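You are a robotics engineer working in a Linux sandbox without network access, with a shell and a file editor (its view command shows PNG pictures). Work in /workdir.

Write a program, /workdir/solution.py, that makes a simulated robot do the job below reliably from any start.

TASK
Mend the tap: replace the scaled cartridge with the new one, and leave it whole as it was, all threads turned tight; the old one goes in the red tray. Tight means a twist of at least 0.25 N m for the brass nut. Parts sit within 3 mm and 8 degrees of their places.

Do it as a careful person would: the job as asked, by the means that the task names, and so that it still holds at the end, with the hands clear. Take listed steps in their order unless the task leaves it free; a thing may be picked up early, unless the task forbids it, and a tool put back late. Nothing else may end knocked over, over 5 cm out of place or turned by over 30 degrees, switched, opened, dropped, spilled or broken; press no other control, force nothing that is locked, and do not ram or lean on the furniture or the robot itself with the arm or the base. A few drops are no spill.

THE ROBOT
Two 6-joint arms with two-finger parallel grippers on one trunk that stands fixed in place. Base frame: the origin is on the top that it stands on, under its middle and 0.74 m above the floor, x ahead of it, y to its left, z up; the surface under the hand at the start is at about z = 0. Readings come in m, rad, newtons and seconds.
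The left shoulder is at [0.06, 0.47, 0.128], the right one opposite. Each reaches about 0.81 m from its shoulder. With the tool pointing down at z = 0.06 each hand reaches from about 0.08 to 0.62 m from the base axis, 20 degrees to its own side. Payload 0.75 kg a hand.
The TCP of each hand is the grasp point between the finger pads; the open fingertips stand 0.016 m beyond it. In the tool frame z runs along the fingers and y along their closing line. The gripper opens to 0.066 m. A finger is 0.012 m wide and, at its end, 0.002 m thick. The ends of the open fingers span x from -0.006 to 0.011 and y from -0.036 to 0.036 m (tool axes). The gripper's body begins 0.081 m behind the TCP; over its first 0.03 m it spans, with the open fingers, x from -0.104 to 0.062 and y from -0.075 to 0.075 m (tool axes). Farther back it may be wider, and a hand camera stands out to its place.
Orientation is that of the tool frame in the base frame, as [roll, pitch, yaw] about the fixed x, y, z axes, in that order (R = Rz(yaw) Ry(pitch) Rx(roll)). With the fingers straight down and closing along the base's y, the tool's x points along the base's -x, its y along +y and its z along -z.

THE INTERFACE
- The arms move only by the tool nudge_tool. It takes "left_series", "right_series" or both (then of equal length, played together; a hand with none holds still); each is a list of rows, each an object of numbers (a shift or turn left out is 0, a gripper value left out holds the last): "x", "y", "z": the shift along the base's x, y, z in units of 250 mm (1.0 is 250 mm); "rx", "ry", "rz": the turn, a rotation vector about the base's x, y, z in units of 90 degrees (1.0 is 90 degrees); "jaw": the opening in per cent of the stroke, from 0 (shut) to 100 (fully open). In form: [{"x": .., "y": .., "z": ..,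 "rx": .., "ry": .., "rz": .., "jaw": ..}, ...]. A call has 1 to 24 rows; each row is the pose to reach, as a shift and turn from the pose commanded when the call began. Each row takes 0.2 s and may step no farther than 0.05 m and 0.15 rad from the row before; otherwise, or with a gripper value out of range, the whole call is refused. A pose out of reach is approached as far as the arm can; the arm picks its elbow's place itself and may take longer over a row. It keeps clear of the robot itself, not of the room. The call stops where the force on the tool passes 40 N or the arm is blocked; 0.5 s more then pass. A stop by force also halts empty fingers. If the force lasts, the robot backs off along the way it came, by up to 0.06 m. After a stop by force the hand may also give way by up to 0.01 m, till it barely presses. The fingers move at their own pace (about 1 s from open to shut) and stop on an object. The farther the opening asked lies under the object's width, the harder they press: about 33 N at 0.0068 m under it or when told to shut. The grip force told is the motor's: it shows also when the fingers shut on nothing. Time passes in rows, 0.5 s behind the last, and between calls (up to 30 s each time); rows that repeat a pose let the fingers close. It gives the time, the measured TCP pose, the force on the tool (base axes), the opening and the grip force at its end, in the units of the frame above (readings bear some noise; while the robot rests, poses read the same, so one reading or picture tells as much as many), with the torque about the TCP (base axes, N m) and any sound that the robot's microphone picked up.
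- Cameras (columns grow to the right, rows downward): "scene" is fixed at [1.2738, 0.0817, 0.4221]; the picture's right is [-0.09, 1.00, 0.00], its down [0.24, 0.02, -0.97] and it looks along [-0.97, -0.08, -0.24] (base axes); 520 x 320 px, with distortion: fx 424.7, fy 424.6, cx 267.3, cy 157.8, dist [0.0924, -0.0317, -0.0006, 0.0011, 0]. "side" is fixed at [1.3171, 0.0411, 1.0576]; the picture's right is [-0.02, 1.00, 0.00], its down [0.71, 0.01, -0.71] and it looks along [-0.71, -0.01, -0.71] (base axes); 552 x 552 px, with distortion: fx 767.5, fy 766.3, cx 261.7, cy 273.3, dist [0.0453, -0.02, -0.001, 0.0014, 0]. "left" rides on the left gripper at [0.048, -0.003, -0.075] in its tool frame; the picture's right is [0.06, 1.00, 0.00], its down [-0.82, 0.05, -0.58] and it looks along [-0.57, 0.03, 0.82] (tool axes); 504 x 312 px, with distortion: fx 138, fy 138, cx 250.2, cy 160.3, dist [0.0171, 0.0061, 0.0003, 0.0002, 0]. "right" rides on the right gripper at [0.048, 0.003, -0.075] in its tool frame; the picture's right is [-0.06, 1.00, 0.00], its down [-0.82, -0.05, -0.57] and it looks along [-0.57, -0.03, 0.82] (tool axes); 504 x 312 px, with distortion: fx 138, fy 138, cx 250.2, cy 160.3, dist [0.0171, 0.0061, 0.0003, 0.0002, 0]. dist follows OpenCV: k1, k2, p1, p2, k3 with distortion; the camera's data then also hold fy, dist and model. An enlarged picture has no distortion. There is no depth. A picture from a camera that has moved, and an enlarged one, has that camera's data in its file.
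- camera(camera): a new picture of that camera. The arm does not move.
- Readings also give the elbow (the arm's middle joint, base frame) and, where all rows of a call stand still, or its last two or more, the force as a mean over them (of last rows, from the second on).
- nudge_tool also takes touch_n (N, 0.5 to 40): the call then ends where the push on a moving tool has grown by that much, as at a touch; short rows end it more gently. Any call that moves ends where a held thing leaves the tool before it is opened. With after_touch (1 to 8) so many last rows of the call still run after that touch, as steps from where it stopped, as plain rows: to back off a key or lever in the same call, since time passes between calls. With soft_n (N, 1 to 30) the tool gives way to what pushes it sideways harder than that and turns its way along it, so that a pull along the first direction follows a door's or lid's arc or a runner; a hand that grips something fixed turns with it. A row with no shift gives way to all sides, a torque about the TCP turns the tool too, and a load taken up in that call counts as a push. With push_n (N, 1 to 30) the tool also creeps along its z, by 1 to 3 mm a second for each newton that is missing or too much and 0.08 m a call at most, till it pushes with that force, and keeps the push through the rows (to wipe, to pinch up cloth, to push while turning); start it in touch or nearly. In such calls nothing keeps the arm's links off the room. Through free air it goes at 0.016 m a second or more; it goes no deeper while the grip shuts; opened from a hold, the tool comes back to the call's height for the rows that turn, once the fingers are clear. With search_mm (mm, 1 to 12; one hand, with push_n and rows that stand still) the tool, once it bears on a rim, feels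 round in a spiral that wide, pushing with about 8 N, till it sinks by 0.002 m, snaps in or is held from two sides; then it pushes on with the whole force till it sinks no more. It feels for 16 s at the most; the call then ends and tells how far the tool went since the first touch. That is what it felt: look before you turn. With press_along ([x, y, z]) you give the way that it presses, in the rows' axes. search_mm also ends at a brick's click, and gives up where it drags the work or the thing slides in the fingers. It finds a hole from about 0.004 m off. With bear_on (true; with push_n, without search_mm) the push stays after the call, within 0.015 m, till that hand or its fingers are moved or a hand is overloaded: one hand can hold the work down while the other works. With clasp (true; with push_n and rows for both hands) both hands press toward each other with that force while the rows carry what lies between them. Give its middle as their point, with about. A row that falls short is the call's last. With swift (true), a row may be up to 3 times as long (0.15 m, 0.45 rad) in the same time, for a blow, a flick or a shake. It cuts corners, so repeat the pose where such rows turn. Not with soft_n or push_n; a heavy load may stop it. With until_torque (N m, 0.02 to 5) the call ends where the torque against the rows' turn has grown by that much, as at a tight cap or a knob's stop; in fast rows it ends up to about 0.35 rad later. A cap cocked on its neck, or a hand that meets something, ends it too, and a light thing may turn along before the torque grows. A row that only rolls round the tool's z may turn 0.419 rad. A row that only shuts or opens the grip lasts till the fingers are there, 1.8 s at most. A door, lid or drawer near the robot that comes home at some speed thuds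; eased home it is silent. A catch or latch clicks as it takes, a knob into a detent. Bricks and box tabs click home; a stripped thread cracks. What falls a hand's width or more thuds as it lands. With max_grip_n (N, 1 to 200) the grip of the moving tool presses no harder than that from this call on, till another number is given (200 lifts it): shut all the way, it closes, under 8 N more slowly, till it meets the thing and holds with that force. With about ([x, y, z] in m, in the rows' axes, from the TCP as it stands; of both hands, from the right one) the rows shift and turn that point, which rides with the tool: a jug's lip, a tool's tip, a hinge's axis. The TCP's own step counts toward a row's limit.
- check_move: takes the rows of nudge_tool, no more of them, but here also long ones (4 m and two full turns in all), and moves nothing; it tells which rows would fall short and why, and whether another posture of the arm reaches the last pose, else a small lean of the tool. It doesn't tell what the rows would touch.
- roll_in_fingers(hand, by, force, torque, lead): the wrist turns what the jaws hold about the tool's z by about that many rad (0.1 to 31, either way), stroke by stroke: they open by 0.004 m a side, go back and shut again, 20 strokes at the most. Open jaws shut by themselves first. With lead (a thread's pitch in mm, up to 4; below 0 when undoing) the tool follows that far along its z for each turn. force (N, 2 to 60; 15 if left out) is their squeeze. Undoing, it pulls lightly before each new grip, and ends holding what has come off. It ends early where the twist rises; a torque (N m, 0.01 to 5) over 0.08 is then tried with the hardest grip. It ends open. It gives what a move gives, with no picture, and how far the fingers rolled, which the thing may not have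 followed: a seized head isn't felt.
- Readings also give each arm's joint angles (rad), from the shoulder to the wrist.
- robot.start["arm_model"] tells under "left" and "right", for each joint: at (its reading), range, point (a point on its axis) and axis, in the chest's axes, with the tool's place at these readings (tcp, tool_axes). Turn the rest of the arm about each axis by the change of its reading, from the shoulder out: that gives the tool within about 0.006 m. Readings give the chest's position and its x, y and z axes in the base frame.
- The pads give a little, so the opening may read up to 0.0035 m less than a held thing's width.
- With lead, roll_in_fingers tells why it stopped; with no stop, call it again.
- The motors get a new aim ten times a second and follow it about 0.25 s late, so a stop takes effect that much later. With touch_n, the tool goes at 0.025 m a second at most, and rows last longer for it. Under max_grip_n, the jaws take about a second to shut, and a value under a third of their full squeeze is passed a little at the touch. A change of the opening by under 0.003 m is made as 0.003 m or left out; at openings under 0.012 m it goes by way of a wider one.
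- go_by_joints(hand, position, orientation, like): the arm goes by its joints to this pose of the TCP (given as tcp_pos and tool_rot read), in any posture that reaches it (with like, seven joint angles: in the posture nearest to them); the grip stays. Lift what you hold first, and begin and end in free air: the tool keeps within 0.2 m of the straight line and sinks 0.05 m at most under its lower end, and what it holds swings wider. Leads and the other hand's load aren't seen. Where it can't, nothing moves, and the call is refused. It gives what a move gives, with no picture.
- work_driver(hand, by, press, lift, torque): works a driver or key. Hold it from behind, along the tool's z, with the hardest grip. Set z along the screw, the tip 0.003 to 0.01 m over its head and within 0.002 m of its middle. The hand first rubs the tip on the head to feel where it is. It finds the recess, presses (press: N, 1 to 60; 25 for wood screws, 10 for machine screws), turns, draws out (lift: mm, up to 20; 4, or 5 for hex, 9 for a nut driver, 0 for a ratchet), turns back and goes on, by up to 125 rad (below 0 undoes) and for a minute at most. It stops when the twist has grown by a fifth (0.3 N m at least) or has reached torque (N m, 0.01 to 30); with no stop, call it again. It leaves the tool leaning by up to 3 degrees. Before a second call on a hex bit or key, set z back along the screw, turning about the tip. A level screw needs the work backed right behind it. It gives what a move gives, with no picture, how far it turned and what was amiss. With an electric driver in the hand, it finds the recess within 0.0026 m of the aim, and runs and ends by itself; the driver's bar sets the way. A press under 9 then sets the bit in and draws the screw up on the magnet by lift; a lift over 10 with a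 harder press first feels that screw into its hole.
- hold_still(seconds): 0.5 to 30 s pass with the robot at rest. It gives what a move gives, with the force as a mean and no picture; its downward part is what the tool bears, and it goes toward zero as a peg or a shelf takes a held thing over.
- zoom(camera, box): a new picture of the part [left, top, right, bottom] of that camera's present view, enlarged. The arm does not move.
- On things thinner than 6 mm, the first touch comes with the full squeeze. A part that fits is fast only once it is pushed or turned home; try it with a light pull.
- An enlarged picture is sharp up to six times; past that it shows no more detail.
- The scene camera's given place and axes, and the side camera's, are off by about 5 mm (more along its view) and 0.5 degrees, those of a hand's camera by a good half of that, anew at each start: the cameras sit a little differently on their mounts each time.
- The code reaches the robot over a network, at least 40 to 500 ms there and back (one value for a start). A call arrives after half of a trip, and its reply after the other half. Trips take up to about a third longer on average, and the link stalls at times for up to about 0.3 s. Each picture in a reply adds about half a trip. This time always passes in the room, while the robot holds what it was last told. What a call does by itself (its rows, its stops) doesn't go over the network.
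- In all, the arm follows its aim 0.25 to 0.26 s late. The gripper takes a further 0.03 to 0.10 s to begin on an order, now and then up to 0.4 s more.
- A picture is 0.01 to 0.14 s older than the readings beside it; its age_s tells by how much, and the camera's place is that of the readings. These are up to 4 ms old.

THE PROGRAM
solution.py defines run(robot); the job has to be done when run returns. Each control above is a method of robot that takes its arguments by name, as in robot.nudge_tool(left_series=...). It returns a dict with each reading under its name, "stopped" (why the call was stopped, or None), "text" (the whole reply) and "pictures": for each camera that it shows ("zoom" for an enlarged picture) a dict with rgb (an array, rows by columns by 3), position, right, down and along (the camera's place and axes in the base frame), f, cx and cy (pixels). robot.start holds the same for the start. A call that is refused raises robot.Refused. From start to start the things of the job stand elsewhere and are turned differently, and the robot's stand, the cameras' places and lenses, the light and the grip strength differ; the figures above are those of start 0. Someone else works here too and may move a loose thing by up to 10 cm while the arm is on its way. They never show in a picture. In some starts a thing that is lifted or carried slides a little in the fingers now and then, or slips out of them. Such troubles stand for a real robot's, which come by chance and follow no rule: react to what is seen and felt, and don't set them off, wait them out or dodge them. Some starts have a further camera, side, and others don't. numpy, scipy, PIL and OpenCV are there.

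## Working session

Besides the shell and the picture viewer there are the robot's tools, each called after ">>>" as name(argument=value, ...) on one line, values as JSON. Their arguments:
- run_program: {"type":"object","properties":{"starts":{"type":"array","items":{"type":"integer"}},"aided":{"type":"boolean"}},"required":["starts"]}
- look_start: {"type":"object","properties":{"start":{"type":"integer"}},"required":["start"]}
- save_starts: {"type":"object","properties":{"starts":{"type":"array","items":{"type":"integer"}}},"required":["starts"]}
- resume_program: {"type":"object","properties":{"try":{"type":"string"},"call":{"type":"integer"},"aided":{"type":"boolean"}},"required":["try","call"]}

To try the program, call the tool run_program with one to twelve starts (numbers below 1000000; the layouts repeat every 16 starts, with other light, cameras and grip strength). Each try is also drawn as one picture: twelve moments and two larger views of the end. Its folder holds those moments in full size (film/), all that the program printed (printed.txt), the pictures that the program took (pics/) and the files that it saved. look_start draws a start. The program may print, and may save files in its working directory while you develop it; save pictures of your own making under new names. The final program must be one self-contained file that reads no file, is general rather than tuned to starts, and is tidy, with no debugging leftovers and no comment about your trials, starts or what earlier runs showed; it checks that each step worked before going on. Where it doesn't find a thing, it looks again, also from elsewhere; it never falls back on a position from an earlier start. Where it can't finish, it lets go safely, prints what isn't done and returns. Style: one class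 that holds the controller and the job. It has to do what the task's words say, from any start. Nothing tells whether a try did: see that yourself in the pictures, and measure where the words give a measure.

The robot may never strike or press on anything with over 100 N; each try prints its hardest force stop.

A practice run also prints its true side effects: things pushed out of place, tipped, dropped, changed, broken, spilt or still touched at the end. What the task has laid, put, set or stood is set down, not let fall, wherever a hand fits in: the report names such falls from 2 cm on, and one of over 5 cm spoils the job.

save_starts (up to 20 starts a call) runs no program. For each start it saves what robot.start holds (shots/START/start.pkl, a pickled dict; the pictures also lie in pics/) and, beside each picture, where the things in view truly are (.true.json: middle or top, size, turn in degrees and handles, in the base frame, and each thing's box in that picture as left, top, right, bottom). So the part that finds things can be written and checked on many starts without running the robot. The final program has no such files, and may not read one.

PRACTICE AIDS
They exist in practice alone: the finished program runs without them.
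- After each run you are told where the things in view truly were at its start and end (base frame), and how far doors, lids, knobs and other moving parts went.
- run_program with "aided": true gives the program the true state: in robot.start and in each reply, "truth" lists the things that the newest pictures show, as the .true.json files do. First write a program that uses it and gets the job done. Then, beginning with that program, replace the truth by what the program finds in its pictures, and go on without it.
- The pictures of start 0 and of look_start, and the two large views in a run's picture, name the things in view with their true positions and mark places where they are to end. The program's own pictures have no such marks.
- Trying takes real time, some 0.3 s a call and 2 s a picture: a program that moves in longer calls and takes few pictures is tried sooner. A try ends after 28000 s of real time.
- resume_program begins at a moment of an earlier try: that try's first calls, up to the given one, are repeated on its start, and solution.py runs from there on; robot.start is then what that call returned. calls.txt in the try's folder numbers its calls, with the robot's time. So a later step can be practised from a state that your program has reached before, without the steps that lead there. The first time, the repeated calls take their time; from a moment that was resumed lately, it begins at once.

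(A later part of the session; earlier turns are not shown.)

```bash
cd /workdir/src; cat 3_arm.py 4_plan.py
```

```text
class TapMender:
    """Knows where the arms and the things are, moves the hands and does the job."""

    def __init__(self, robot):
        self.robot, self.now, self.sounds = robot, robot.start, ""
        self.arms = {hand: self.arm_geometry(hand) for hand in ("left", "right")}
        self.state = np.zeros(STATES)
        self.cov = np.diag(np.concatenate(list(SPREADS.values()))) ** 2
        self.shots = dict(robot.start["pictures"])
        self.mount = {hand: inv(self.read_pose(hand)) @ self.given_pose(self.shots[hand]) for hand in self.arms}
        self.last_joints = {hand: self.joints(hand) for hand in self.arms}
        self.hand = self.worker = None
        self.aim, self.tied, self.bias = None, False, np.zeros((2, 6))
        self.on_tap = {name: np.eye(4) for name in (OLD, "nut", "dome", "lever")}  # poses on their seats
        self.loose, self.lost, self.heights, self.leaflet = {}, {}, {}, None
        self.held, self.hold, self.held_width = None, None, 0.0
        self.arm_radius, self.wrong_yaw, self.nut_turned = 0.026, None, 0.0

    def call(self, control, **args):
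        try:
            reply = getattr(self.robot, control)(**args)
        except self.robot.Refused as refusal:
            raise Retry(f"{control} was refused: {refusal}")
        if "right_tcp_pos" in reply:
            self.now = reply
            self.sounds += "".join(line for line in reply["text"].splitlines() if line.startswith("heard"))
            if "leant on" in reply["text"]:
                self.arm_radius = min(self.arm_radius + 0.004, 0.034)
        return reply

    # ---- The arms ----

    def arm_geometry(self, hand):
        model = self.now["arm_model"][hand]
        chest = pose(np.array(self.now["chest axes"]).T, self.now["chest position"])
        live = np.flatnonzero(length(np.array(model["axis"])) > 0.5)
        return dict(live=live, at=np.array(model["at"])[live], points=put(chest, model["point"])[live],
                    axes=unit(np.array(model["axis"])[live] @ chest[:3, :3].T),
                    tool=chest @ rigid(model["tool_axes"], model["tcp"]))

    def shoulder(self, hand):
        return self.arms[hand]["points"][1]

    def forward(self, hand, q):
        """The tool's pose and the joints' points and axes."""
        arm, T, points, axes = self.arms[hand], np.eye(4), [], []
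        for point, axis, angle in zip(arm["points"], arm["axes"], q - arm["at"]):
            points.append(put(T, point))
            axes.append(T[:3, :3] @ axis)
            R = rot(axis * angle)
            T = T @ pose(R, point - R @ point)
        return T @ arm["tool"], np.array(points), np.array(axes)

    def inverse(self, hand, goal, q):
        """The joint angles near q that bring the tool to the goal, or None."""
        q = np.array(q, float)
        for _ in range(60):
            T, points, axes = self.forward(hand, q)
            error = gap(T, goal)
            if np.abs(error).max() < 2e-5:
                return np.r_[q[:5], (q[5] + np.pi) % TURN - np.pi]
            J = np.vstack([np.cross(axes, T[:3, 3] - points).T, axes.T])
            step = np.linalg.solve(J.T @ J + 1e-6 * np.eye(6), J.T @ error)
            q += step * min(1, 0.25 / np.abs(step[:5]).max(), 1 / np.abs(step).max())
        return None

    def read_pose(self, hand):
        return pose(Rotation.from_euler("xyz", self.now[hand + "_tool_rot"]).as_matrix(), self.now[hand + "_tcp_pos"])

    def joints(self, hand):
        """The joints as read, to the finer resolution of the tool's reading."""
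        q = np.array(self.now[hand + "_joint angles"])[self.arms[hand]["live"]]
        fine = self.inverse(hand, self.read_pose(hand), q)
        return q if fine is None or np.abs(fine - q).max() > 0.05 else fine

    def tool(self):
        """Where the hand in use truly is."""
        return self.forward(self.hand, self.joints(self.hand) + self.state[AT[self.hand]])[0]

    def opening(self):
        return self.now[self.hand + "_gripper_width"]

    def joints_for(self, goal, near):
        """What the joints will read when the hand in use is truly at the goal."""
        offsets = self.state[AT[self.hand]]
        q = self.inverse(self.hand, goal, near + offsets)
        if q is None:
            raise Retry("a pose is out of reach")
        return q - offsets

    # ---- Moving. The robot takes steps from the pose last commanded, which is kept as the aim. ----

    def nudge(self, steps, jaw=None, **how):
        """Plays rows of nudges from the aim; tells why the call was stopped, if it was."""
        rows = [dict(zip(("x", "y", "z", "rx", "ry", "rz"), map(float, step / np.repeat([0.25, np.pi / 2], 3))))
                for step in steps]
        if jaw is not None:
            rows = [dict(row, jaw=100 * jaw / JAW) for row in rows]
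        stop = self.call("nudge_tool", **{self.hand + "_series": rows}, **how)["stopped"]
        if not stop:
            self.aim = nudged(self.aim, steps[-1])
        else:
            self.aim, self.tied = self.read_pose(self.hand) if "the measured one" in stop else self.resting_aim(), False
            if "left the tool" in stop:
                self.call("hold_still", seconds=1.5)
        if self.held and self.opening() < self.held_width - 0.004:
            raise Retry(f"the {self.lose(self.held)} slipped out of the fingers")
        return stop

    def set_jaw(self, opening):
        self.nudge([np.zeros(6)], opening)

    def slack(self, q):
        points = self.forward(self.hand, q)[1]
        return SLACK + length((points[4] - points[1])[:2]) * SLACK_PER_M + self.bias

    def resting_aim(self):
        """The command under which the arm stays where it is."""
        q = self.joints(self.hand)
        return self.forward(self.hand, q + self.slack(q).mean(0))[0]

    def tie(self):
        """Commands the present pose outright, so that the aim is known exactly again."""
        aim, like = self.resting_aim(), np.zeros(7)
        like[self.arms[self.hand]["live"]] = self.joints(self.hand)
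        with suppress(Retry):
            stop = self.call("go_by_joints", hand=self.hand, position=aim[:3, 3].tolist(), like=like.tolist(),
                             orientation=Rotation.from_matrix(aim[:3, :3]).as_euler("xyz").tolist())["stopped"]
            self.aim, self.tied = aim, not stop

    def follow(self, path, jaw=None, touching=False):
        """Leads the joints along a path, allowing for their friction and sag. In free air it
        learns from where they stop, and leaves the command where they don't creep."""
        q = self.joints(self.hand)
        if np.abs(path[-1] - q)[:3].max() > 0.1:
            self.bias *= 0.3
        back, on = self.slack(q)
        aim = self.inverse(self.hand, self.aim, q)
        share = np.full(6, 0.5) if aim is None else ((aim - q - back) / (on - back)).clip(0, 1)
        aims = []
        for to in path:
            share, q = (share + (to - q) / 0.001).clip(0, 1), to
            back, on = self.slack(q)
            aims.append(self.forward(self.hand, q + back + share * (on - back))[0])
        aims += [aims[-1], aims[-1], aims[-1] if touching else self.forward(self.hand, q + (back + on) / 2)[0]]
        rows = [self.aim]
        for aim in aims:
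            step = gap(rows[-1], aim)
            parts = int(max(length(step[:3]) / 0.045, length(step[3:]) / 0.14)) + 1
            rows += list(nudged(rows[-1], np.linspace(0, step, parts + 1)[1:]))
        for part in np.array_split(rows[1:], (len(rows) + 20) // 22):
            stop = self.nudge([gap(self.aim, T) for T in part], jaw)
            if stop:
                return stop
        if not touching:
            self.bias += 0.5 * (q - self.joints(self.hand)).clip(-0.005, 0.005) * [share == 0, share == 1]
        return None

    def move(self, goal, step=0.015, touching=False):
        """Goes straight to the goal, slowing toward its end."""
        start, path = self.tool(), [self.joints(self.hand)]
        way = gap(start, goal)
        count = int(max(length(way[:3]) / step, length(way[3:]) / 0.08)) + 1
        for share in np.sin(np.linspace(0, np.pi / 2, count + 1)[1:]):
            path.append(self.joints_for(nudged(start, way * share), path[-1]))
        return self.follow(path[1:], touching=touching)

    def relax(self):
        self.follow([self.joints(self.hand)])

    def settle(self, goal):
        for _ in range(3):
            error = gap(self.tool(), goal)
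            if length(error[:2]) < 0.0007 and abs(error[2]) < 0.0015 and length(error[3:]) < 0.012:
                break
            if self.move(goal):
                raise Retry("the hand met something")

    def bear_down(self, force):
        """Presses straight down with about that force, then eases off."""
        q = self.joints(self.hand)
        T, points, axes = self.forward(self.hand, q)
        give = np.cross(axes, T[:3, 3] - points) @ (-force * UP) / STIFFNESS
        self.follow(np.linspace(q, q + give, 7)[1:], touching=True)
        self.relax()

    def roll(self):
        """The wrist's roll, anticlockwise as seen from above."""
        arm = self.arms[self.hand]
        return -self.joints(self.hand)[5] * np.sign(arm["axes"][5] @ arm["tool"][:3, 2])

    def spin(self, angle, step=0.4, **how):
        """Rolls the wrist alone, anticlockwise as seen from above."""
        calls = int(abs(angle) / step / 22) + 1
        shares = np.r_[np.linspace(0, 1, int(abs(angle) / step / calls) + 2)[1:], 1]
        for _ in range(calls):
            stop = self.nudge(np.outer(shares, np.r_[0, 0, 0, -self.aim[:3, 2] * angle / calls]), **how)
            if stop:
                return stop
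        return None

    def eased(self, T, room=0.002):
        """The pose T, leaning outward as far as the reach and the elbow ask for."""
        side = unit(np.cross(T[:3, 3] - self.shoulder(self.hand), UP))
        poses = nudged(T, np.outer(np.arange(0, 1, 0.01), np.r_[0, 0, 0, side]))
        return poses[self.arm_room(self.hand, poses).clip(None, room).argmax()]

    def raised(self, T, z):
        """The pose T lifted to the height z; it leans no sooner than it has to."""
        if z <= T[2, 3]:
            return T
        straight = lifted(T, z - T[2, 3])
        return nudged(straight, gap(straight, self.eased(straight)) * min((z - T[2, 3]) / 0.02, 1))

    def hover(self, T, z):
        """The pose T drawn back along the fingers till the open hand is above the height z and under nothing."""
        poses = T @ pose(p=np.outer(np.arange(0, 0.15, 0.002), -UP))
        P = put(poses, hand_points(JAW))
        room = np.minimum(P[..., 2] - z, self.clearance(P) - 0.002).min(1)
        return self.eased(poses[room.clip(None, 0).argmax()])

    def travel(self, goal, jaw=None):
        """Goes up, across and down to the goal, at the lowest height that clears everything."""
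        if not self.tied:
            self.tie()
        start, offsets, best = self.tool(), self.state[AT[self.hand]], (-np.inf, None, None)
        for level in np.arange(min(start[2, 3], goal[2, 3]), 0.4, 0.02):
            try:
                first = self.joints_for(self.raised(start, level), self.joints(self.hand))
                last = self.joints_for(self.raised(goal, level), first)
            except Retry:
                continue
            count = int(np.abs((last - first) * [1, 1, 1, 0.5, 0.5, 0.5]).max() / 0.045) + 2
            across = first + np.outer(0.5 - 0.5 * np.cos(np.linspace(0, np.pi, count + 1)), last - first)
            tools = np.array([self.forward(self.hand, q + offsets)[0] for q in across])
            margin = self.passage(tools)
            if margin > best[0]:
                best = margin, level, across
            if margin > 0:
                break
        margin, level, across = best
        if margin < -0.015:
            raise Retry("no clear way")
        path = self.shaft(start, level, across[0])[::-1] + list(across) + self.shaft(goal, level, across[-1])
        if self.follow(path, jaw):
            raise Retry("the arm was stopped on its way")

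    def shaft(self, T, level, q):
        """The joints' path from the level, where they read q, straight down to the pose T."""
        path, drop = [q], level - T[2, 3]
        if drop <= 0:
            return []
        for share in np.linspace(0, np.pi, int(drop / 0.015) + 3)[1:]:
            path.append(self.joints_for(self.raised(T, T[2, 3] + drop * (0.5 + 0.5 * np.cos(share))), path[-1]))
        return path

    def use(self, hand):
        """Puts the hand in use aside and goes on with the other."""
        if hand != self.hand:
            if self.hand:
                self.stand_aside()
            self.hand, self.tied, self.bias = hand, False, np.zeros((2, 6))
            self.aim = self.resting_aim()

    def stand_aside(self):
        shoulder = self.shoulder(self.hand)
        heading = -0.5 * np.sign(shoulder[1])
        self.travel(down(vector(*(shoulder[:2] + 0.25 * vector(np.cos(heading), np.sin(heading))), 0.325), heading), JAW)

    # ---- Where things are, and where there is room ----

    def where(self, box):
        return flat(*self.state[AT[box]])

    def seat(self, name):
        return lifted(self.where("plate"), PARTS[name].seat)

    def pose_of(self, name):
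        if name == self.held:
            return self.tool() @ self.hold
        if name in PARTS:
            return self.seat(name) @ self.on_tap[name] if name in self.on_tap else self.loose[name]
        return self.where("tray" if name == "tray" else "plate")

    def middle_of(self, name):
        return put(self.pose_of(name), PARTS[name].middle)

    def top_of(self, name):
        return put(self.pose_of(name), shape(name))[:, 2].max()

    def things(self, but=()):
        """The names of everything that stands on the table."""
        return [name for name in ["plate", "body", "spout", "tray", *self.on_tap, *self.loose] if name not in but]

    def bearing(self, hand, P):
        return np.arctan2(P[..., 1] - self.shoulder(hand)[1], P[..., 0] - self.shoulder(hand)[0])

    def lose(self, name):
        """Notes that the place of a part isn't known any more."""
        self.lost[name] = self.middle_of(name)
        self.loose.pop(name, None)
        self.on_tap.pop(name, None)
        self.held = None
        return name

    def floor(self, P):
        """The height of what a thing stands on at these places."""
        z = np.zeros(P.shape[:-1])
        for box, top in (("mat", MAT_TOP), ("plate", PLATE_TOP), ("tray", TRAY_FLOOR)):
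            there = np.abs(put(inv(self.where(box)), P))
            z = np.where((there[..., 0] < BOXES[box][0] / 2) & (there[..., 1] < BOXES[box][1] / 2), top, z)
        return z

    def landed(self, name, poses):
        """These poses of a part, brought to the height at which it touches the floor."""
        P = put(poses, shape(name)[::2])
        return lifted(poses, (self.floor(P) - P[..., 2]).max(-1))

    def stands(self, name):
        """Whether a loose part stands upright on the mat or the table."""
        T = self.loose[name]
        return T[2, 2] > 0.99 and T[2, 3] < MAT_TOP + 0.006 and self.floor(T[:3, 3]) <= MAT_TOP

    def clearance(self, P, but=(), overhang=False):
        """How far the points keep off the things, the leaflet and the robot's trunk, up to 0.04 m."""
        Q = put(inv(self.leaflet), P) - LEAFLET_SLOPE
        ups = unit(np.array([LEAFLET_SLOPE, LEAFLET_PROP]))
        outs = np.cross([[1, 0, 0], [-1, 0, 0]], ups)
        across = np.where((Q @ ups[0] > 0) & (Q @ ups[1] > 0), np.hypot(Q[..., 1], Q[..., 2]), np.maximum(Q @ outs[0], Q @ outs[1]))
        leaflet = np.maximum(across, np.abs(Q[..., 0]) - LEAFLET_WIDTH / 2 - 0.005) - 0.004
        x, y, z = np.moveaxis(P, -1, 0)
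        least = np.minimum(leaflet, np.hypot(x, y) - 0.055).clip(None, 0.04)
        for name in self.things(but):
            T = self.pose_of(name)
            low, high = put(T, shape(name)).min(0) - 0.04, put(T, shape(name)).max(0) + 0.04
            near = (x > low[0]) & (x < high[0]) & (y > low[1]) & (y < high[1]) & (z < high[2])
            Q = put(inv(T), P[near])
            least[near] = np.min([least[near]] + [distance(solid, Q, overhang or T[2, 2] < 0.9) for solid in SOLIDS[name]], 0)
        return least

    def room_around(self, name, poses, overhang=False):
        return self.clearance(put(poses, shape(name)[::2]), [name], overhang).min(-1)

    def posture(self, hand, tools):
        """For tool poses: the reach to spare, the elbow, the wrist, and the wrist's bend and roll."""
        wrist = tools[..., :3, 3] - WRIST * tools[..., :3, 2]
        span = length(wrist - self.shoulder(hand))
        way = unit(wrist - self.shoulder(hand))
        along = (UPPER_ARM ** 2 - FOREARM ** 2 + span ** 2) / (2 * span)
        out = np.sqrt((UPPER_ARM ** 2 - along ** 2).clip(0))
        elbow = self.shoulder(hand) + way * along[..., None] + unit(UP - way * way[..., 2:]) * out[..., None]
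        forearm = unit(wrist - elbow)
        hinge = np.cross(forearm, tools[..., :3, 2])
        bend = np.arccos(dot(forearm, tools[..., :3, 2]).clip(-1, 1))
        roll = np.arctan2(dot(hinge, tools[..., :3, 0]), dot(hinge, tools[..., :3, 1]))
        return np.minimum(0.6 - span, span - 0.18), elbow, wrist, bend, roll

    def arm_room(self, hand, tools):
        """Above 0 where the arm has reach to spare and its links keep off the things. The upper arm is cranked upward."""
        spare, elbow, wrist = self.posture(hand, tools)[:3]
        shoulder = self.shoulder(hand)
        way = elbow - shoulder
        crank = shoulder + 0.72 * way + 0.044 * unit(np.cross(np.cross(way, UP), way))
        links = [np.linspace(a, b, 8, axis=1) for a, b in (((crank + shoulder) / 2, crank), (crank, elbow), (elbow, wrist))]
        room = self.clearance(np.hstack(links)).min(1) - self.arm_radius
        return np.min([0.5 * spare - 0.003, 0.7 * room, 2 * room], 0)

    def off_floor(self, tools, opening):
        """Above 0 where the hand keeps off the floor: the fingertips barely, the rest well."""
        P = put(tools, hand_points(opening))
        return (P[..., 2] - self.floor(P) + 0.1 * hand_points(opening)[:, 2]).min(-1) - 0.001

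    def ease(self, hand, tools, opening=JAW, but=(), overhang=False):
        """Above 0 for tool poses that the hand can take; the higher, the roomier and plainer."""
        spare, _, _, bend, roll = self.posture(hand, tools)
        lean = np.arccos(-tools[..., 2, 2].clip(-1, 1))
        margin = np.minimum(spare, 0.1 * np.min([2.15 - bend, bend - 0.3, ROLL_LIMIT - np.abs(roll), 1.15 - lean], 0))
        for room in (lambda T: self.arm_room(hand, T),
                     lambda T: np.where(self.off_floor(T, opening) > 0, 1, -0.01),
                     lambda T: self.clearance(put(T, hand_points(opening)), but, overhang).min(1) - 0.003):
            able = margin > -0.005
            margin[able] = np.minimum(margin[able], room(tools[able]))
        effort = 0.005 * lean + 0.0004 * np.abs(roll) + 0.003 * np.abs(tools[..., 2, 1])
        return np.where(margin > 0, np.minimum(margin, 0.01) + 0.01 - effort, margin)

    def passage(self, tools):
        """Above 0 if the hand and what it holds pass well clear of everything along these poses."""
        P = put(tools, np.vstack([hand_points(JAW)] + ([put(self.hold, shape(self.held))] if self.held else [])))
        room = np.minimum(self.clearance(P), P[..., 2] - MAT_TOP).min(1)
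        near = np.minimum(length(tools[:, :3, 3] - tools[0, :3, 3]), length(tools[:, :3, 3] - tools[-1, :3, 3]))
        return min((room - np.minimum(0.002 + 0.5 * near, 0.02)).min(), self.arm_room(self.hand, tools).min() + 0.001)

    # ---- Choosing how to take a part and where to set it down ----

    def free_places(self, name, attitude, step=0.01):
        """The poses in which a part can rest in that attitude on the mat, or on the table just behind and beside it."""
        upright, radius = not any(attitude), SOLIDS[name][0][4]
        corner = np.array(BOXES["mat"][:2]) / 2 - radius - 0.004
        spots = put(self.where("mat"), grid(*[np.arange(end + 0.12, -end, -step) for end in corner], [0]))
        under = self.floor(spots[:, None] + circle(radius + (0.002 if upright else 0.015), 0, 8))
        spots = spots[(np.ptp(under, axis=1) == 0) & (under[:, 0] <= MAT_TOP) & (length(spots - self.shoulder(self.worker)) < 0.68)]
        poses = self.resting(name, attitude, spots)
        return poses[self.room_around(name, poses) > (0.008 if upright else 0.02)]

    def resting(self, name, attitude, spots):
        """The poses of a part in that attitude on the floor over these spots, turned all ways round."""
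        R = rot(vector(0, 0, self.state[AT["plate"]][2] + around(12))) @ tilted(attitude)
        return self.landed(name, pose(R, spots[:, None] - R @ (PARTS[name].middle * UP)).reshape(-1, 4, 4))

    def berths(self, name):
        """Yields the poses in which a part may be let go, with their costs, one attitude after the other."""
        if name == OLD:
            for attitude in PARTS[name].attitudes:
                poses = self.resting(name, attitude, put(self.where("tray"), grid(*[np.linspace(-0.024, 0.024, 7)] * 2, [0])))
                room = self.room_around(name, poses)
                if (room > 0.003).any():
                    yield poses[room > 0.003], 0.3 * (0.03 - room[room > 0.003])
        for attitude in PARTS[name].attitudes:
            poses = self.free_places(name, attitude, 0.02 if any(attitude) else 0.01)
            ease = self.ease_after(name, poses) if len(poses) else np.zeros(0)
            able = ease > -0.002
            if able.any():
                yield poses[able], self.crowding(name, poses[able]) - ease[able]

    def ease_after(self, name, poses):
        """How easily a part let go in these poses is taken again: upright, by the working hand; else by
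        either hand, from as near its top as may be."""
        if poses[0, 2, 2] > np.cos(1):
            P = poses[:, None, :3, 3] * [1, 1, 0] + PARTS[name].grips[0][0] + self.floor(poses[:, :3, 3])[:, None, None] * UP
            tools = down(P, self.bearing(self.worker, P) + np.array([0, 0, 1.5, -1.5]), np.array([0.1, 0.25, 0, 0]))
            return self.ease(self.worker, tools, but=[name]).max(1)
        tools = np.vstack([tools.reshape(-1, 4, 4) for tools, _ in grasps(name)])
        there = poses[0] @ tools
        fit = (there[:, 2, 2] < -np.cos(0.85)) & (self.off_floor(there, JAW) > 0)
        cost = tools[:, 2, 2] + np.abs(there[:, 2, 1]) + 20 * self.sag(name, poses[0], tools)
        tools = tools[np.argsort(np.where(fit, cost, 9))[:4]]
        return np.max([self.ease(hand, poses[:, None] @ tools, but=[name]).max(1) for hand in self.arms], 0)

    @staticmethod
    def sag(name, T, tools):
        """The arm with which the weight of a part at T twists it between the pads."""
        return length(((put(tools, PAD * UP) - PARTS[name].middle) @ T[:3, :3].T)[..., :2])

    def crowding(self, name, poses):
        """The cost of these poses for a loose part: it had best stand free on the mat near the tap,
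        and take up little of the room that the parts still on the tap will need."""
        P = poses[:, :3, 3]
        cost = 0.004 * (self.floor(P) < MAT_TOP) + 0.005 * length(P - self.where("plate")[:3, 3])
        cost += 0.3 * (0.03 - self.room_around(name, poses)).clip(0)
        if OLD in self.on_tap and name != "nut":
            tools = self.free_places("dome", (0, 0), 0.02) @ down(PARTS["dome"].middle, 0, 0.15)
            spots = np.unique(tools[self.ease(self.worker, tools, but=[name, "lever"]) > 0, :3, 3].round(2) * [1, 1, 0], axis=0)
            covered = np.any([distance(solid, put(inv(poses), spots)) < 0.045 for solid in SOLIDS[name]], 0)
            cost += 0.015 * covered.sum(1) / max(len(spots), 1)
        return cost

    @staticmethod
    def spun(name, targets, tool):
        """Tilted targets for a round part, spun about its axis so that the tool is as upright as may be."""
        if PARTS[name].period == TURN or targets[0, 2, 2] > 0.99:
            return targets
        return targets @ flat(0, 0, -np.arctan2(tool[1, 2], tool[0, 2]))

    def best_target(self, hand, name, grasp, targets, cost=0.0):
        """The merit of the best of the target poses for a part so held (above 0 if the hand gets there), and that pose."""
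        targets = self.spun(name, targets, grasp.tool)
        ease = self.ease(hand, targets @ grasp.tool, opening_for(grasp.width), [name])
        merit = np.where(ease > 0, 1 + ease - cost, ease)
        return merit.max(), targets[merit.argmax()]

    def best_grasp(self, hand, name, source, ways, targets, cost=0.0):
        """The merit of the best of these ways to take a part at source and bring it to a target, and that grasp."""
        choices, merits = [], [(-np.inf, None)]
        for tools, width in ways:
            ease = self.ease(hand, source @ tools, opening_for(width), [name], overhang=True)
            unseen = 0.003 * np.abs(tools[..., 0, 1]) * (name == "lever")  # a finger would hide the handle
            ease -= (ease > 0) * np.minimum(0.2 * self.sag(name, source, tools) + unseen, 0.9 * ease)
            for row in np.flatnonzero(ease.max(1) > -0.005):
                tool = tools[row, ease[row].argmax()]
                if self.off_floor(self.spun(name, targets[:1], tool) @ tool, opening_for(width)) > -0.004:
                    choices.append((ease[row].max(), Grasp(tool, width)))
        for ease, grasp in sorted(choices, key=lambda choice: -choice[0])[:60]:
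            if ease < min(merits[0][0], 0) or sum(merit > 0 for merit, _ in merits) > 9:
                break
            merit = self.best_target(hand, name, grasp, targets, cost)[0]
            merits.append((ease + merit if min(ease, merit) > 0 else min(ease, merit), grasp))
            merits.sort(key=lambda pair: -pair[0])
        return merits[0]

    def entries(self, name):
        """The poses from which a part can go down onto the tap. The cartridge's feet straddle a rib
        only one way round: if it stands upright in the tap and yet too high, it goes in a quarter turn on."""
        part, plate = PARTS[name], self.where("plate")
        yaws = around(round(TURN / part.period) if part.period else 12)
        if name == NEW and self.wrong_yaw is not None:
            yaws = yaws[np.abs(np.sin(yaws - self.wrong_yaw)) > 0.7]
        return plate @ flat(0, 0, yaws, part.entry + 0.005)

    def way_to_tap(self, name):
        """The grasp by which the working hand can carry a loose part straight to the tap, or None."""
        source = self.loose[name]
        merit, grasp = self.best_grasp(self.worker, name, source, grasps(name, True), self.entries(name))
        return grasp if merit > -0.002 and source[2, 2] > 0.9 else None

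    def way_to_berth(self, name, hands, source, ways):
        """The hand and the grasp by which a part at source gets to the best kind of berth that it can."""
        found, merit = [], -np.inf
        for poses, cost in self.berths(name):
            few = some(poses, 1200)
            found += [(*self.best_grasp(hand, name, source, ways, poses[few], cost[few]), hand) for hand in hands]
            merit, grasp, hand = max(found, key=lambda way: way[0] + 0.02 * (way[0] > 0 and way[2] == self.worker))
            if merit > -0.002:
                break
        if merit < -0.005:
            raise GiveUp(f"no hand can get at the {name}")
        return hand, grasp

    def berth(self):
        """Where to set down the held part, as it is held."""
        found = []
        for poses, cost in self.berths(self.held):
            found.append(self.best_target(self.hand, self.held, Grasp(inv(self.hold), self.held_width), poses, cost))
            if found[-1][0] > -0.003:
                break
        return max(found, key=lambda pair: pair[0])[1]

    def way_out(self, name):
        """The shift that frees a part just taken: upward, or sideways from under the spout."""
        T, others = self.pose_of(name), self.things(["spout"])
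        P = put(T, shape(name))
        if not ((self.clearance(P, others) < 0.002) & (self.clearance(P, others, True) > 0.002)).any():
            return 0.015 * UP
        shifts = np.vstack([circle(far, 0.004, 16) for far in (0.02, 0.04, 0.06, 0.08)])
        along = self.room_around(name, pose(p=np.linspace(0.003 * UP, shifts, 6)) @ T, True).min(0)
        after = self.room_around(name, pose(p=shifts) @ T) - 0.004
        hand = self.ease(self.hand, pose(p=shifts) @ self.tool(), self.held_width)
        return shifts[(along.clip(None, 0.002) + after.clip(None, 0) + hand.clip(None, 0) - 0.01 * length(shifts)).argmax()]
```

```bash
cd /workdir/src; cat 5_see.py
```

```text
    # ---- Seeing ----

    @staticmethod
    def given_pose(shot):
        return rigid([shot["right"], shot["down"], shot["along"]], shot["position"])

    def picture(self, camera, shot):
        rgb = np.asarray(shot["rgb"], np.float32)
        f, c = np.array([shot["f"], shot.get("fy", shot["f"])]), np.array([shot["cx"], shot["cy"]]) - 0.5
        pic = dict(camera=camera, rgb=rgb, f=f, c=c, dist=np.array(shot.get("dist", np.zeros(5)), float), least=0.8,
                   field=1.3 * ((np.maximum(c, rgb.shape[1::-1] - c) / f) ** 2).sum(), given=self.given_pose(shot))
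        if camera in self.arms:
            pic.update(q=self.joints(camera), opening=self.now[camera + "_gripper_width"])
        self.place_camera(pic, self.state)
        pic["mask"] = self.hidden(pic, [])
        return pic

    def look(self, camera):
        return self.picture(camera, self.call("camera", camera=camera)["pictures"][camera])

    def close_up(self, camera, point, radius):
        """An enlarged picture of what lies within that radius of the point."""
        wide = self.picture(camera, self.shots[camera])
        size = np.array(wide["rgb"].shape[1::-1])
        uv = project(wide, point + radius * np.vstack([np.eye(3), -np.eye(3)]))
        half = size * np.clip((np.ptp(uv, axis=0) / size).max(), 0.18, 1) / 2
        middle = ((uv.min(0) + uv.max(0)) / 2).clip(half, size - half)
        box = np.r_[middle - half, middle + half].round().astype(int).tolist()
        return self.picture(camera, self.call("zoom", camera=camera, box=box)["pictures"]["zoom"])

    def place_camera(self, pic, state):
        """Sets the picture's camera pose by that state; gives how it moves with the state."""
        camera, moves = pic["camera"], np.zeros((6, STATES))
        if camera in self.arms:
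            tool, points, axes = self.forward(camera, pic["q"] + state[AT[camera]])
            eye = state[AT[camera + " eye"]]
            pic["tool"] = nudged(tool, state[AT["jitter"]])
            pic["T"] = pic["tool"] @ self.mount[camera] @ pose(rot(eye[3:]), eye[:3])
            moves[:, AT[camera]] = np.vstack([np.cross(points, axes).T, axes.T])
            moves[:, AT[camera + " eye"]] = twists(pic["T"])
            moves[:, AT["jitter"]] = twists(pose(p=tool[:3, 3]))
        else:
            pic["T"] = pic["given"] @ pose(rot(state[AT[camera]][3:]), state[AT[camera]][:3])
            moves[:, AT[camera]] = twists(pic["T"])
        return moves

    def hidden(self, pic, names):
        """A mask of what the fingers and these things cover."""
        mask = np.zeros(pic["rgb"].shape[:2], np.uint8)
        for name in names:
            for solid in SOLIDS[name]:
                paint(mask, pic, put(self.pose_of(name), outline(solid)))
        if "tool" in pic:
            for side in (-1, 1):
                paint(mask, pic, put(pic["tool"], (FINGER + [0, pic["opening"] / 2, 0]) * [1, side, 1]))
        return mask

    def register(self, pic, reaches=(10, 5, 3)):
        """Corrects the state by the boxes' edges in a picture, sought within so many pixels in turn.
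        Gives, for each box, how many edge points agree and how many were in view."""
        camera, before, cov = pic["camera"], self.state, self.cov.copy()
        cov[AT["jitter"], AT["jitter"]] = np.diag(SPREADS["jitter"]) ** 2
        if camera in self.arms:
            moved = np.abs(pic["q"] - self.last_joints[camera])[:5].sum()
            cov[AT[camera], AT[camera]] += np.eye(6) * 0.002 ** 2 * moved
            self.last_joints[camera] = pic["q"]
        tall = self.things(but=BOXES) + [self.held] * bool(self.held)
        state, agreed = before.copy(), {}
        for reach in reaches:
            self.place_camera(pic, state)
            mask = cv2.dilate(self.hidden(pic, tall), np.ones((5, 5)))
            edges = {box: find_edges(pic, box, flat(*state[AT[box]]), reach, mask) for box in BOXES}
            for spread in np.maximum(reach / np.array([3, 6, 9]) - 0.3, 0.4):
                moves = self.place_camera(pic, state)
                H, b = np.zeros((STATES, STATES)), np.zeros(STATES)
                for box, (E, at, normal, in_view) in edges.items():
                    agreed[box] = 0, in_view
                    if len(E) < 6:
                        continue
                    T, side = flat(*state[AT[box]]), E[:, 10].astype(int)
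                    error, rate = edge_errors(pic, T, E, at, normal)
                    J = -rate @ moves
                    J[:, AT[box]] += rate @ twists(pose(p=T[:3, 3]))[:, [0, 1, 5]]
                    shared = np.bincount(side)[side] * (0.18 if box == "tray" else 0.03)
                    weight = 1 / (1 + (error / (1.5 * spread)) ** 2) / (spread ** 2 + shared)
                    H += J.T @ (J * weight[:, None])
                    b += J.T @ (weight * (J @ (state - before) - error))
                    agreed[box] = int((np.abs(error) < 1).sum()), in_view
                after = np.linalg.solve(np.eye(STATES) + cov @ H, cov)
                state = before + after @ b
        state[AT["jitter"]] = after[AT["jitter"], :] = after[:, AT["jitter"]] = 0
        self.state, self.cov = state, (after + after.T) / 2
        self.place_camera(pic, state)
        return agreed

    def doubt(self, box, shift, turn):
        """Allows that a box may have moved by about so much."""
        self.cov[AT[box], AT[box]] += np.diag([shift, shift, turn]) ** 2

    def see(self):
        """A new picture from the hand in use, by which the hand finds where it is."""
        pic = self.look(self.hand)
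        agreed, in_view = self.register(pic)["tray"]
        if agreed < 0.3 * in_view - 6:
            self.find_tray(pic)
        return pic

    def find_work_place(self, pics):
        """Finds the mat with the tap and the tray on it in the fixed cameras' pictures; tells whether it did."""
        state, cov = self.state, self.cov
        for _, T in seek(pics, LOOKS["work place"], flat(0.4, 0, 0), [0.022, 0.022, 0, 0, 0, TURN / 48],
                         [14, 22, 0, 0, 0, 24], doubt=0, tries=8):
            self.state, together = state.copy(), np.zeros((STATES, 3))
            for box, middle in (("plate", [0, 0, 0]), ("mat", [0.015, -0.005, 0]), ("tray", [-0.175, 0.025, 0])):
                dx, dy, _ = T[:3, :3] @ middle
                self.state[AT[box]] = T[0, 3] + dx, T[1, 3] + dy, yaw_of(T)
                together[AT[box]] = np.array([[1, 0, -dy], [0, 1, dx], [0, 0, 1]]) * [0.02, 0.02, 0.06]
            self.cov = cov + together @ together.T
            agreed, in_view = np.sum([self.register(pic, (14, 7, 4, 3))["mat"] for pic in pics], 0)
            if agreed > max(0.55 * in_view, 50):
                return True
            self.state, self.cov = state, cov
            for pic in pics:
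                self.place_camera(pic, state)
        return False

    def find_tray(self, pic):
        """Finds the tray anew, if the picture shows it elsewhere."""
        score, T = seek([pic], LOOKS["tray"], self.where("tray"), [0.008, 0.008, 0, 0, 0, 0.1], [15, 15, 0, 0, 0, 7])[0]
        if score > max(0.7, rating([pic], LOOKS["tray"], self.where("tray")[None], 0)[0] + 0.1):
            self.state[AT["tray"]] = *T[:2, 3], yaw_of(T)
            self.doubt("tray", 0.006, 0.1)
            self.register(pic)

    def find_leaflet(self, pics):
        """Finds the leaflet behind the mat. Unseen, it is taken to stand right at the mat's edge."""
        for pic in pics:
            self.place_camera(pic, self.state)
        look, edge = LOOKS["leaflet"], self.where("mat") @ flat(0, BOXES["mat"][1] / 2, 0)
        score, T = max((seek([pic], look, edge @ flat(0, 0.096, 0), [0.012, 0.012, 0, 0, 0, 0.05], [25, 8, 0, 0, 0, 10],
                             axes=edge[:3, :3], doubt=0)[0] for pic in pics), key=lambda fit: fit[0])
        showing = [pic for pic in pics if rating([pic], look, T[None], 0.01) > 0.45]
        if score > SURE and showing:
            self.leaflet = seek(showing, look, T, [0.01, 0.01, 0, 0, 0, 0.05], [0] * 6, doubt=0, tries=1)[0][1]
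        elif self.leaflet is None:
            self.leaflet = edge

    def in_sight(self, pic, P, but=()):
        """Which of the points the camera sees past the things that it knows of."""
        rays = P[:, None] + unit(pic["T"][:3, 3] - P)[:, None] * np.r_[0.002:0.1:0.004, 0.1:0.5:0.01][:, None]
        before = length(rays - P[:, None]) < length(pic["T"][:3, 3] - P)[:, None]
        return inside(pic, project(pic, P)) & ~(before & (self.clearance(rays, but, True) < -0.001)).any(1)

    def match(self, name, pic, T, steps, counts=(0,) * 6, **how):
        """The likeness and the pose of a part near the pose T, by what can be seen of it there."""
        shown = self.in_sight(pic, put(T, LOOKS[name][:, :3]), [name])
        if shown.mean() < 0.1:
            return 0.0, T
        how = dict(dict(pivot=PARTS[name].middle, tries=1 + any(counts)), **how)
        score, T = seek([pic], LOOKS[name][shown], T, steps, counts, **how)[0]
        return score * min(shown.mean() / 0.3, 1), T

    def locate(self, name):
        """Finds a loose part anew from the hand over it; raises Retry if it isn't about where it was."""
        self.see()
        part, T = PARTS[name], self.loose[name]
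        pic = self.close_up(self.hand, self.middle_of(name), part.size + 0.012)
        if not self.stands(name):
            score, found = self.match(name, pic, T, [0.002, 0.002, 0.0015, 0.03, 0.03, 0.1], [6, 6, 1, 0, 0, 3])
        else:
            T = flat(*T[:2, 3], yaw_of(T), self.floor(T[:3, 3]))
            search = [0.002, 0.002, 0.0003, 0, 0, 0.1 * (part.period > 0)], [7, 7, 0, 0, 0, 3]
            score, found = self.match(name, pic, T, *search)
            if name == "lever":
                tipped = self.match(name, pic, T @ TIPPED, *search)
                score, found = tipped if tipped[0] > score + 0.03 else (score, found)
        if score < SURE or self.mistaken(name, [pic], found):
            raise Retry(f"the {self.lose(name)} isn't where it was")
        self.loose[name] = found

    @staticmethod
    def mistaken(name, pics, T):
        """Whether what was taken for one cartridge has the colours of the other."""
        old, new = (rating(pics, LOOKS[kind], T[None], 0)[0] for kind in (OLD, NEW))
        return {OLD: new - old, NEW: old - new}.get(name, 0) > 0.05

    def suspects(self, name, pics):
        """The spots where a lost part is likeliest: where the pictures show something unknown, and on the tap."""
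        plate, last = self.where("plate"), self.lost[name]
        sheet = put(plate, grid(np.arange(-0.42, 0.48, 0.003), np.arange(-0.24, 0.3, 0.003), [0.022])).reshape(300, -1, 3)
        found = []
        for pic in pics:
            mask = self.hidden(pic, self.things(["plate"]))
            paint(mask, pic, put(self.leaflet, on_leaflet(*grid([-0.215, 0.21], [0, 1]))))
            found.append(clutter(pic, sheet, cv2.dilate(mask, np.ones((5, 5)))))
        odd, shown = np.sum(found, 0)
        strength, spots = odd / (shown + 0.5), []
        for _ in range(8):
            spot = sheet.reshape(-1, 3)[strength.argmax()]
            spots.append((strength.max(), np.r_[spot[:2], self.floor(spot) + 0.02]))
            strength[length(sheet - spot) < 0.035] = 0
        spots += [(0.3, spot) for spot in put(plate, [[0.01, 0, 0.115], [0.075, 0, 0.09]]) if last[2] > 0.06]
        return [spot for _, spot in sorted(spots, key=lambda pair: 0.5 * length(pair[1] - last) - pair[0])]

    def guesses(self, name, spot):
        """Many poses in which a part could have come to rest about a spot."""
        part, random, on_tap = PARTS[name], np.random.default_rng(0), spot[2] > 0.06
        count, radius = (120000, 0.04) if on_tap else (50000, 0.03 if name == "lever" else 0.022)
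        attitudes = random.choice([turns for turns in part.attitudes if not any(0 < abs(turn) < 1 for turn in turns)], count // 3)
        R = Rotation.random(count, random_state=0).as_matrix()
        R[:count // 3] = rot(vector(0, 0, random.uniform(0, TURN, count // 3))) @ tilted(attitudes)
        poses = pose(R, spot + random.uniform(-1, 1, (count, 3)) * [radius, radius, 0.045]) @ pose(p=-part.middle)
        poses = poses if on_tap else self.landed(name, poses)
        room = self.room_around(name, poses, True)
        poses = poses[(room > -0.005) & ((room < 0.005) | (not on_tap))]
        if on_tap:
            seated = self.seat(name) @ flat(0, 0, random.uniform(0, TURN, 20000), random.exponential(0.01, 20000))
            poses = np.vstack([poses, jolted(seated, part.middle, random.normal(size=(20000, 6)) * [0.003, 0.003, 0, 0.15, 0.15, 0])])
        return poses

    def examine(self, name, spot):
        """Looks closely at a spot from two sides. Gives the likeness and the pose of the part that would fit there best."""
        part, pics = PARTS[name], []
        for roll in (-0.8, 0.8):
            self.lookout(spot, spot[2] + 0.11, roll)
            self.see()
            pics.append(self.close_up(self.hand, spot, part.size + 0.025))
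        pics.append(self.close_up("scene", spot, part.size + 0.025))
        pics = [pic for pic in pics if self.in_sight(pic, spot + circle(0.02, 0.01, 8)).mean() > 0.4]
        poses = self.guesses(name, spot)
        if len(pics) < 2 or not len(poses):
            return 0.0, None
        T = climb(pics, LOOKS[name], poses, part.middle)
        if T[2, 2] > 0.99 and spot[2] < 0.06:
            T = pose(flat(0, 0, yaw_of(T))[:3, :3], put(T, part.middle)) @ pose(p=-part.middle)
        scores = sorted(self.match(name, pic, T, [0.0012] * 3 + [0.025] * 3)[0] for pic in pics)
        return np.mean(scores[-2:]) * (not self.mistaken(name, pics, T)), T

    def search(self, name):
        """Looks for a lost part: around its last place and over each end of the mat, with either hand."""
        last = self.lost[name]
        self.set_jaw(JAW)
        self.move(self.raised(self.tool(), max(self.tool()[2, 3] + 0.02, 0.19)))
        for hand in sorted(self.arms, key=lambda hand: hand != self.hand):
            self.take_over(hand)
            pics, tried = [], []
            for point in (last, *put(self.where("mat"), [[0.18, -0.08, 0], [-0.18, -0.08, 0]])):
                for roll in (-0.9, 0.9):
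                    self.lookout(point, 0.23, roll)
                    pics.append(self.see())
                for spot in [spot for spot in self.suspects(name, pics) if all(length(spot - old) > 0.015 for old in tried)][:3]:
                    tried.append(spot)
                    score, T = self.examine(name, spot)
                    if score > SURE:
                        self.loose[name] = T
                        del self.lost[name]
                        return
        raise GiveUp(f"the {name} can't be found")

    def measure_hold(self):
        """Sees how the held part sits between the fingers. It may have slid there, and the lever's hub may have
        rolled; that it has swung is believed only if that fits clearly better."""
        name, spin = self.held, 0.03 * (self.held == "lever")
        for _ in range(3):
            pic = dict(self.close_up(self.hand, self.middle_of(name), min(PARTS[name].size, 0.035) + 0.005), least=0.4)
            slid, swung = (self.match(name, pic, pic["tool"] @ self.hold, [0.002, 0.0004, 0.002, 0, swing, spin], [3, 0, 5, 0, swings, 2],
                                      pivot=put(inv(self.hold), PAD * UP), axes=pic["tool"][:3, :3])
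                           for swing, swings in ((0.015 * (not spin), 0), (0.06, 10)))
            (score, T), before = swung if swung[0] > slid[0] + 0.04 else slid, self.hold
            if score > 0.45:
                self.hold = inv(pic["tool"]) @ T
            if length(gap(before, self.hold)[:3]) < 0.007:
                break

    def seen_on_tap(self, name):
        """The likeness and the pose of a part on the tap, as the scene camera sees it from the side."""
        pic = self.close_up("scene", self.middle_of(name), 0.04)
        return self.match(name, pic, self.pose_of(name), [0.0015, 0, 0.0015, 0, 0.03, 0], [2, 0, 10, 0, 0, 0],
                          axes=flat(0, 0, yaw_of(pic["T"]))[:3, :3], doubt=0.005)

    def rise_of(self, name):
        """How much higher a part sits on the tap than it, or the old cartridge, did at first."""
        score, T = self.seen_on_tap(name)
        first_score, first_height = self.heights[OLD if name == NEW else name]
        if score < 0.6 * first_score:
            raise Retry(f"the {self.lose(name)} isn't seen on its seat")
        return T[2, 3] - first_height
```

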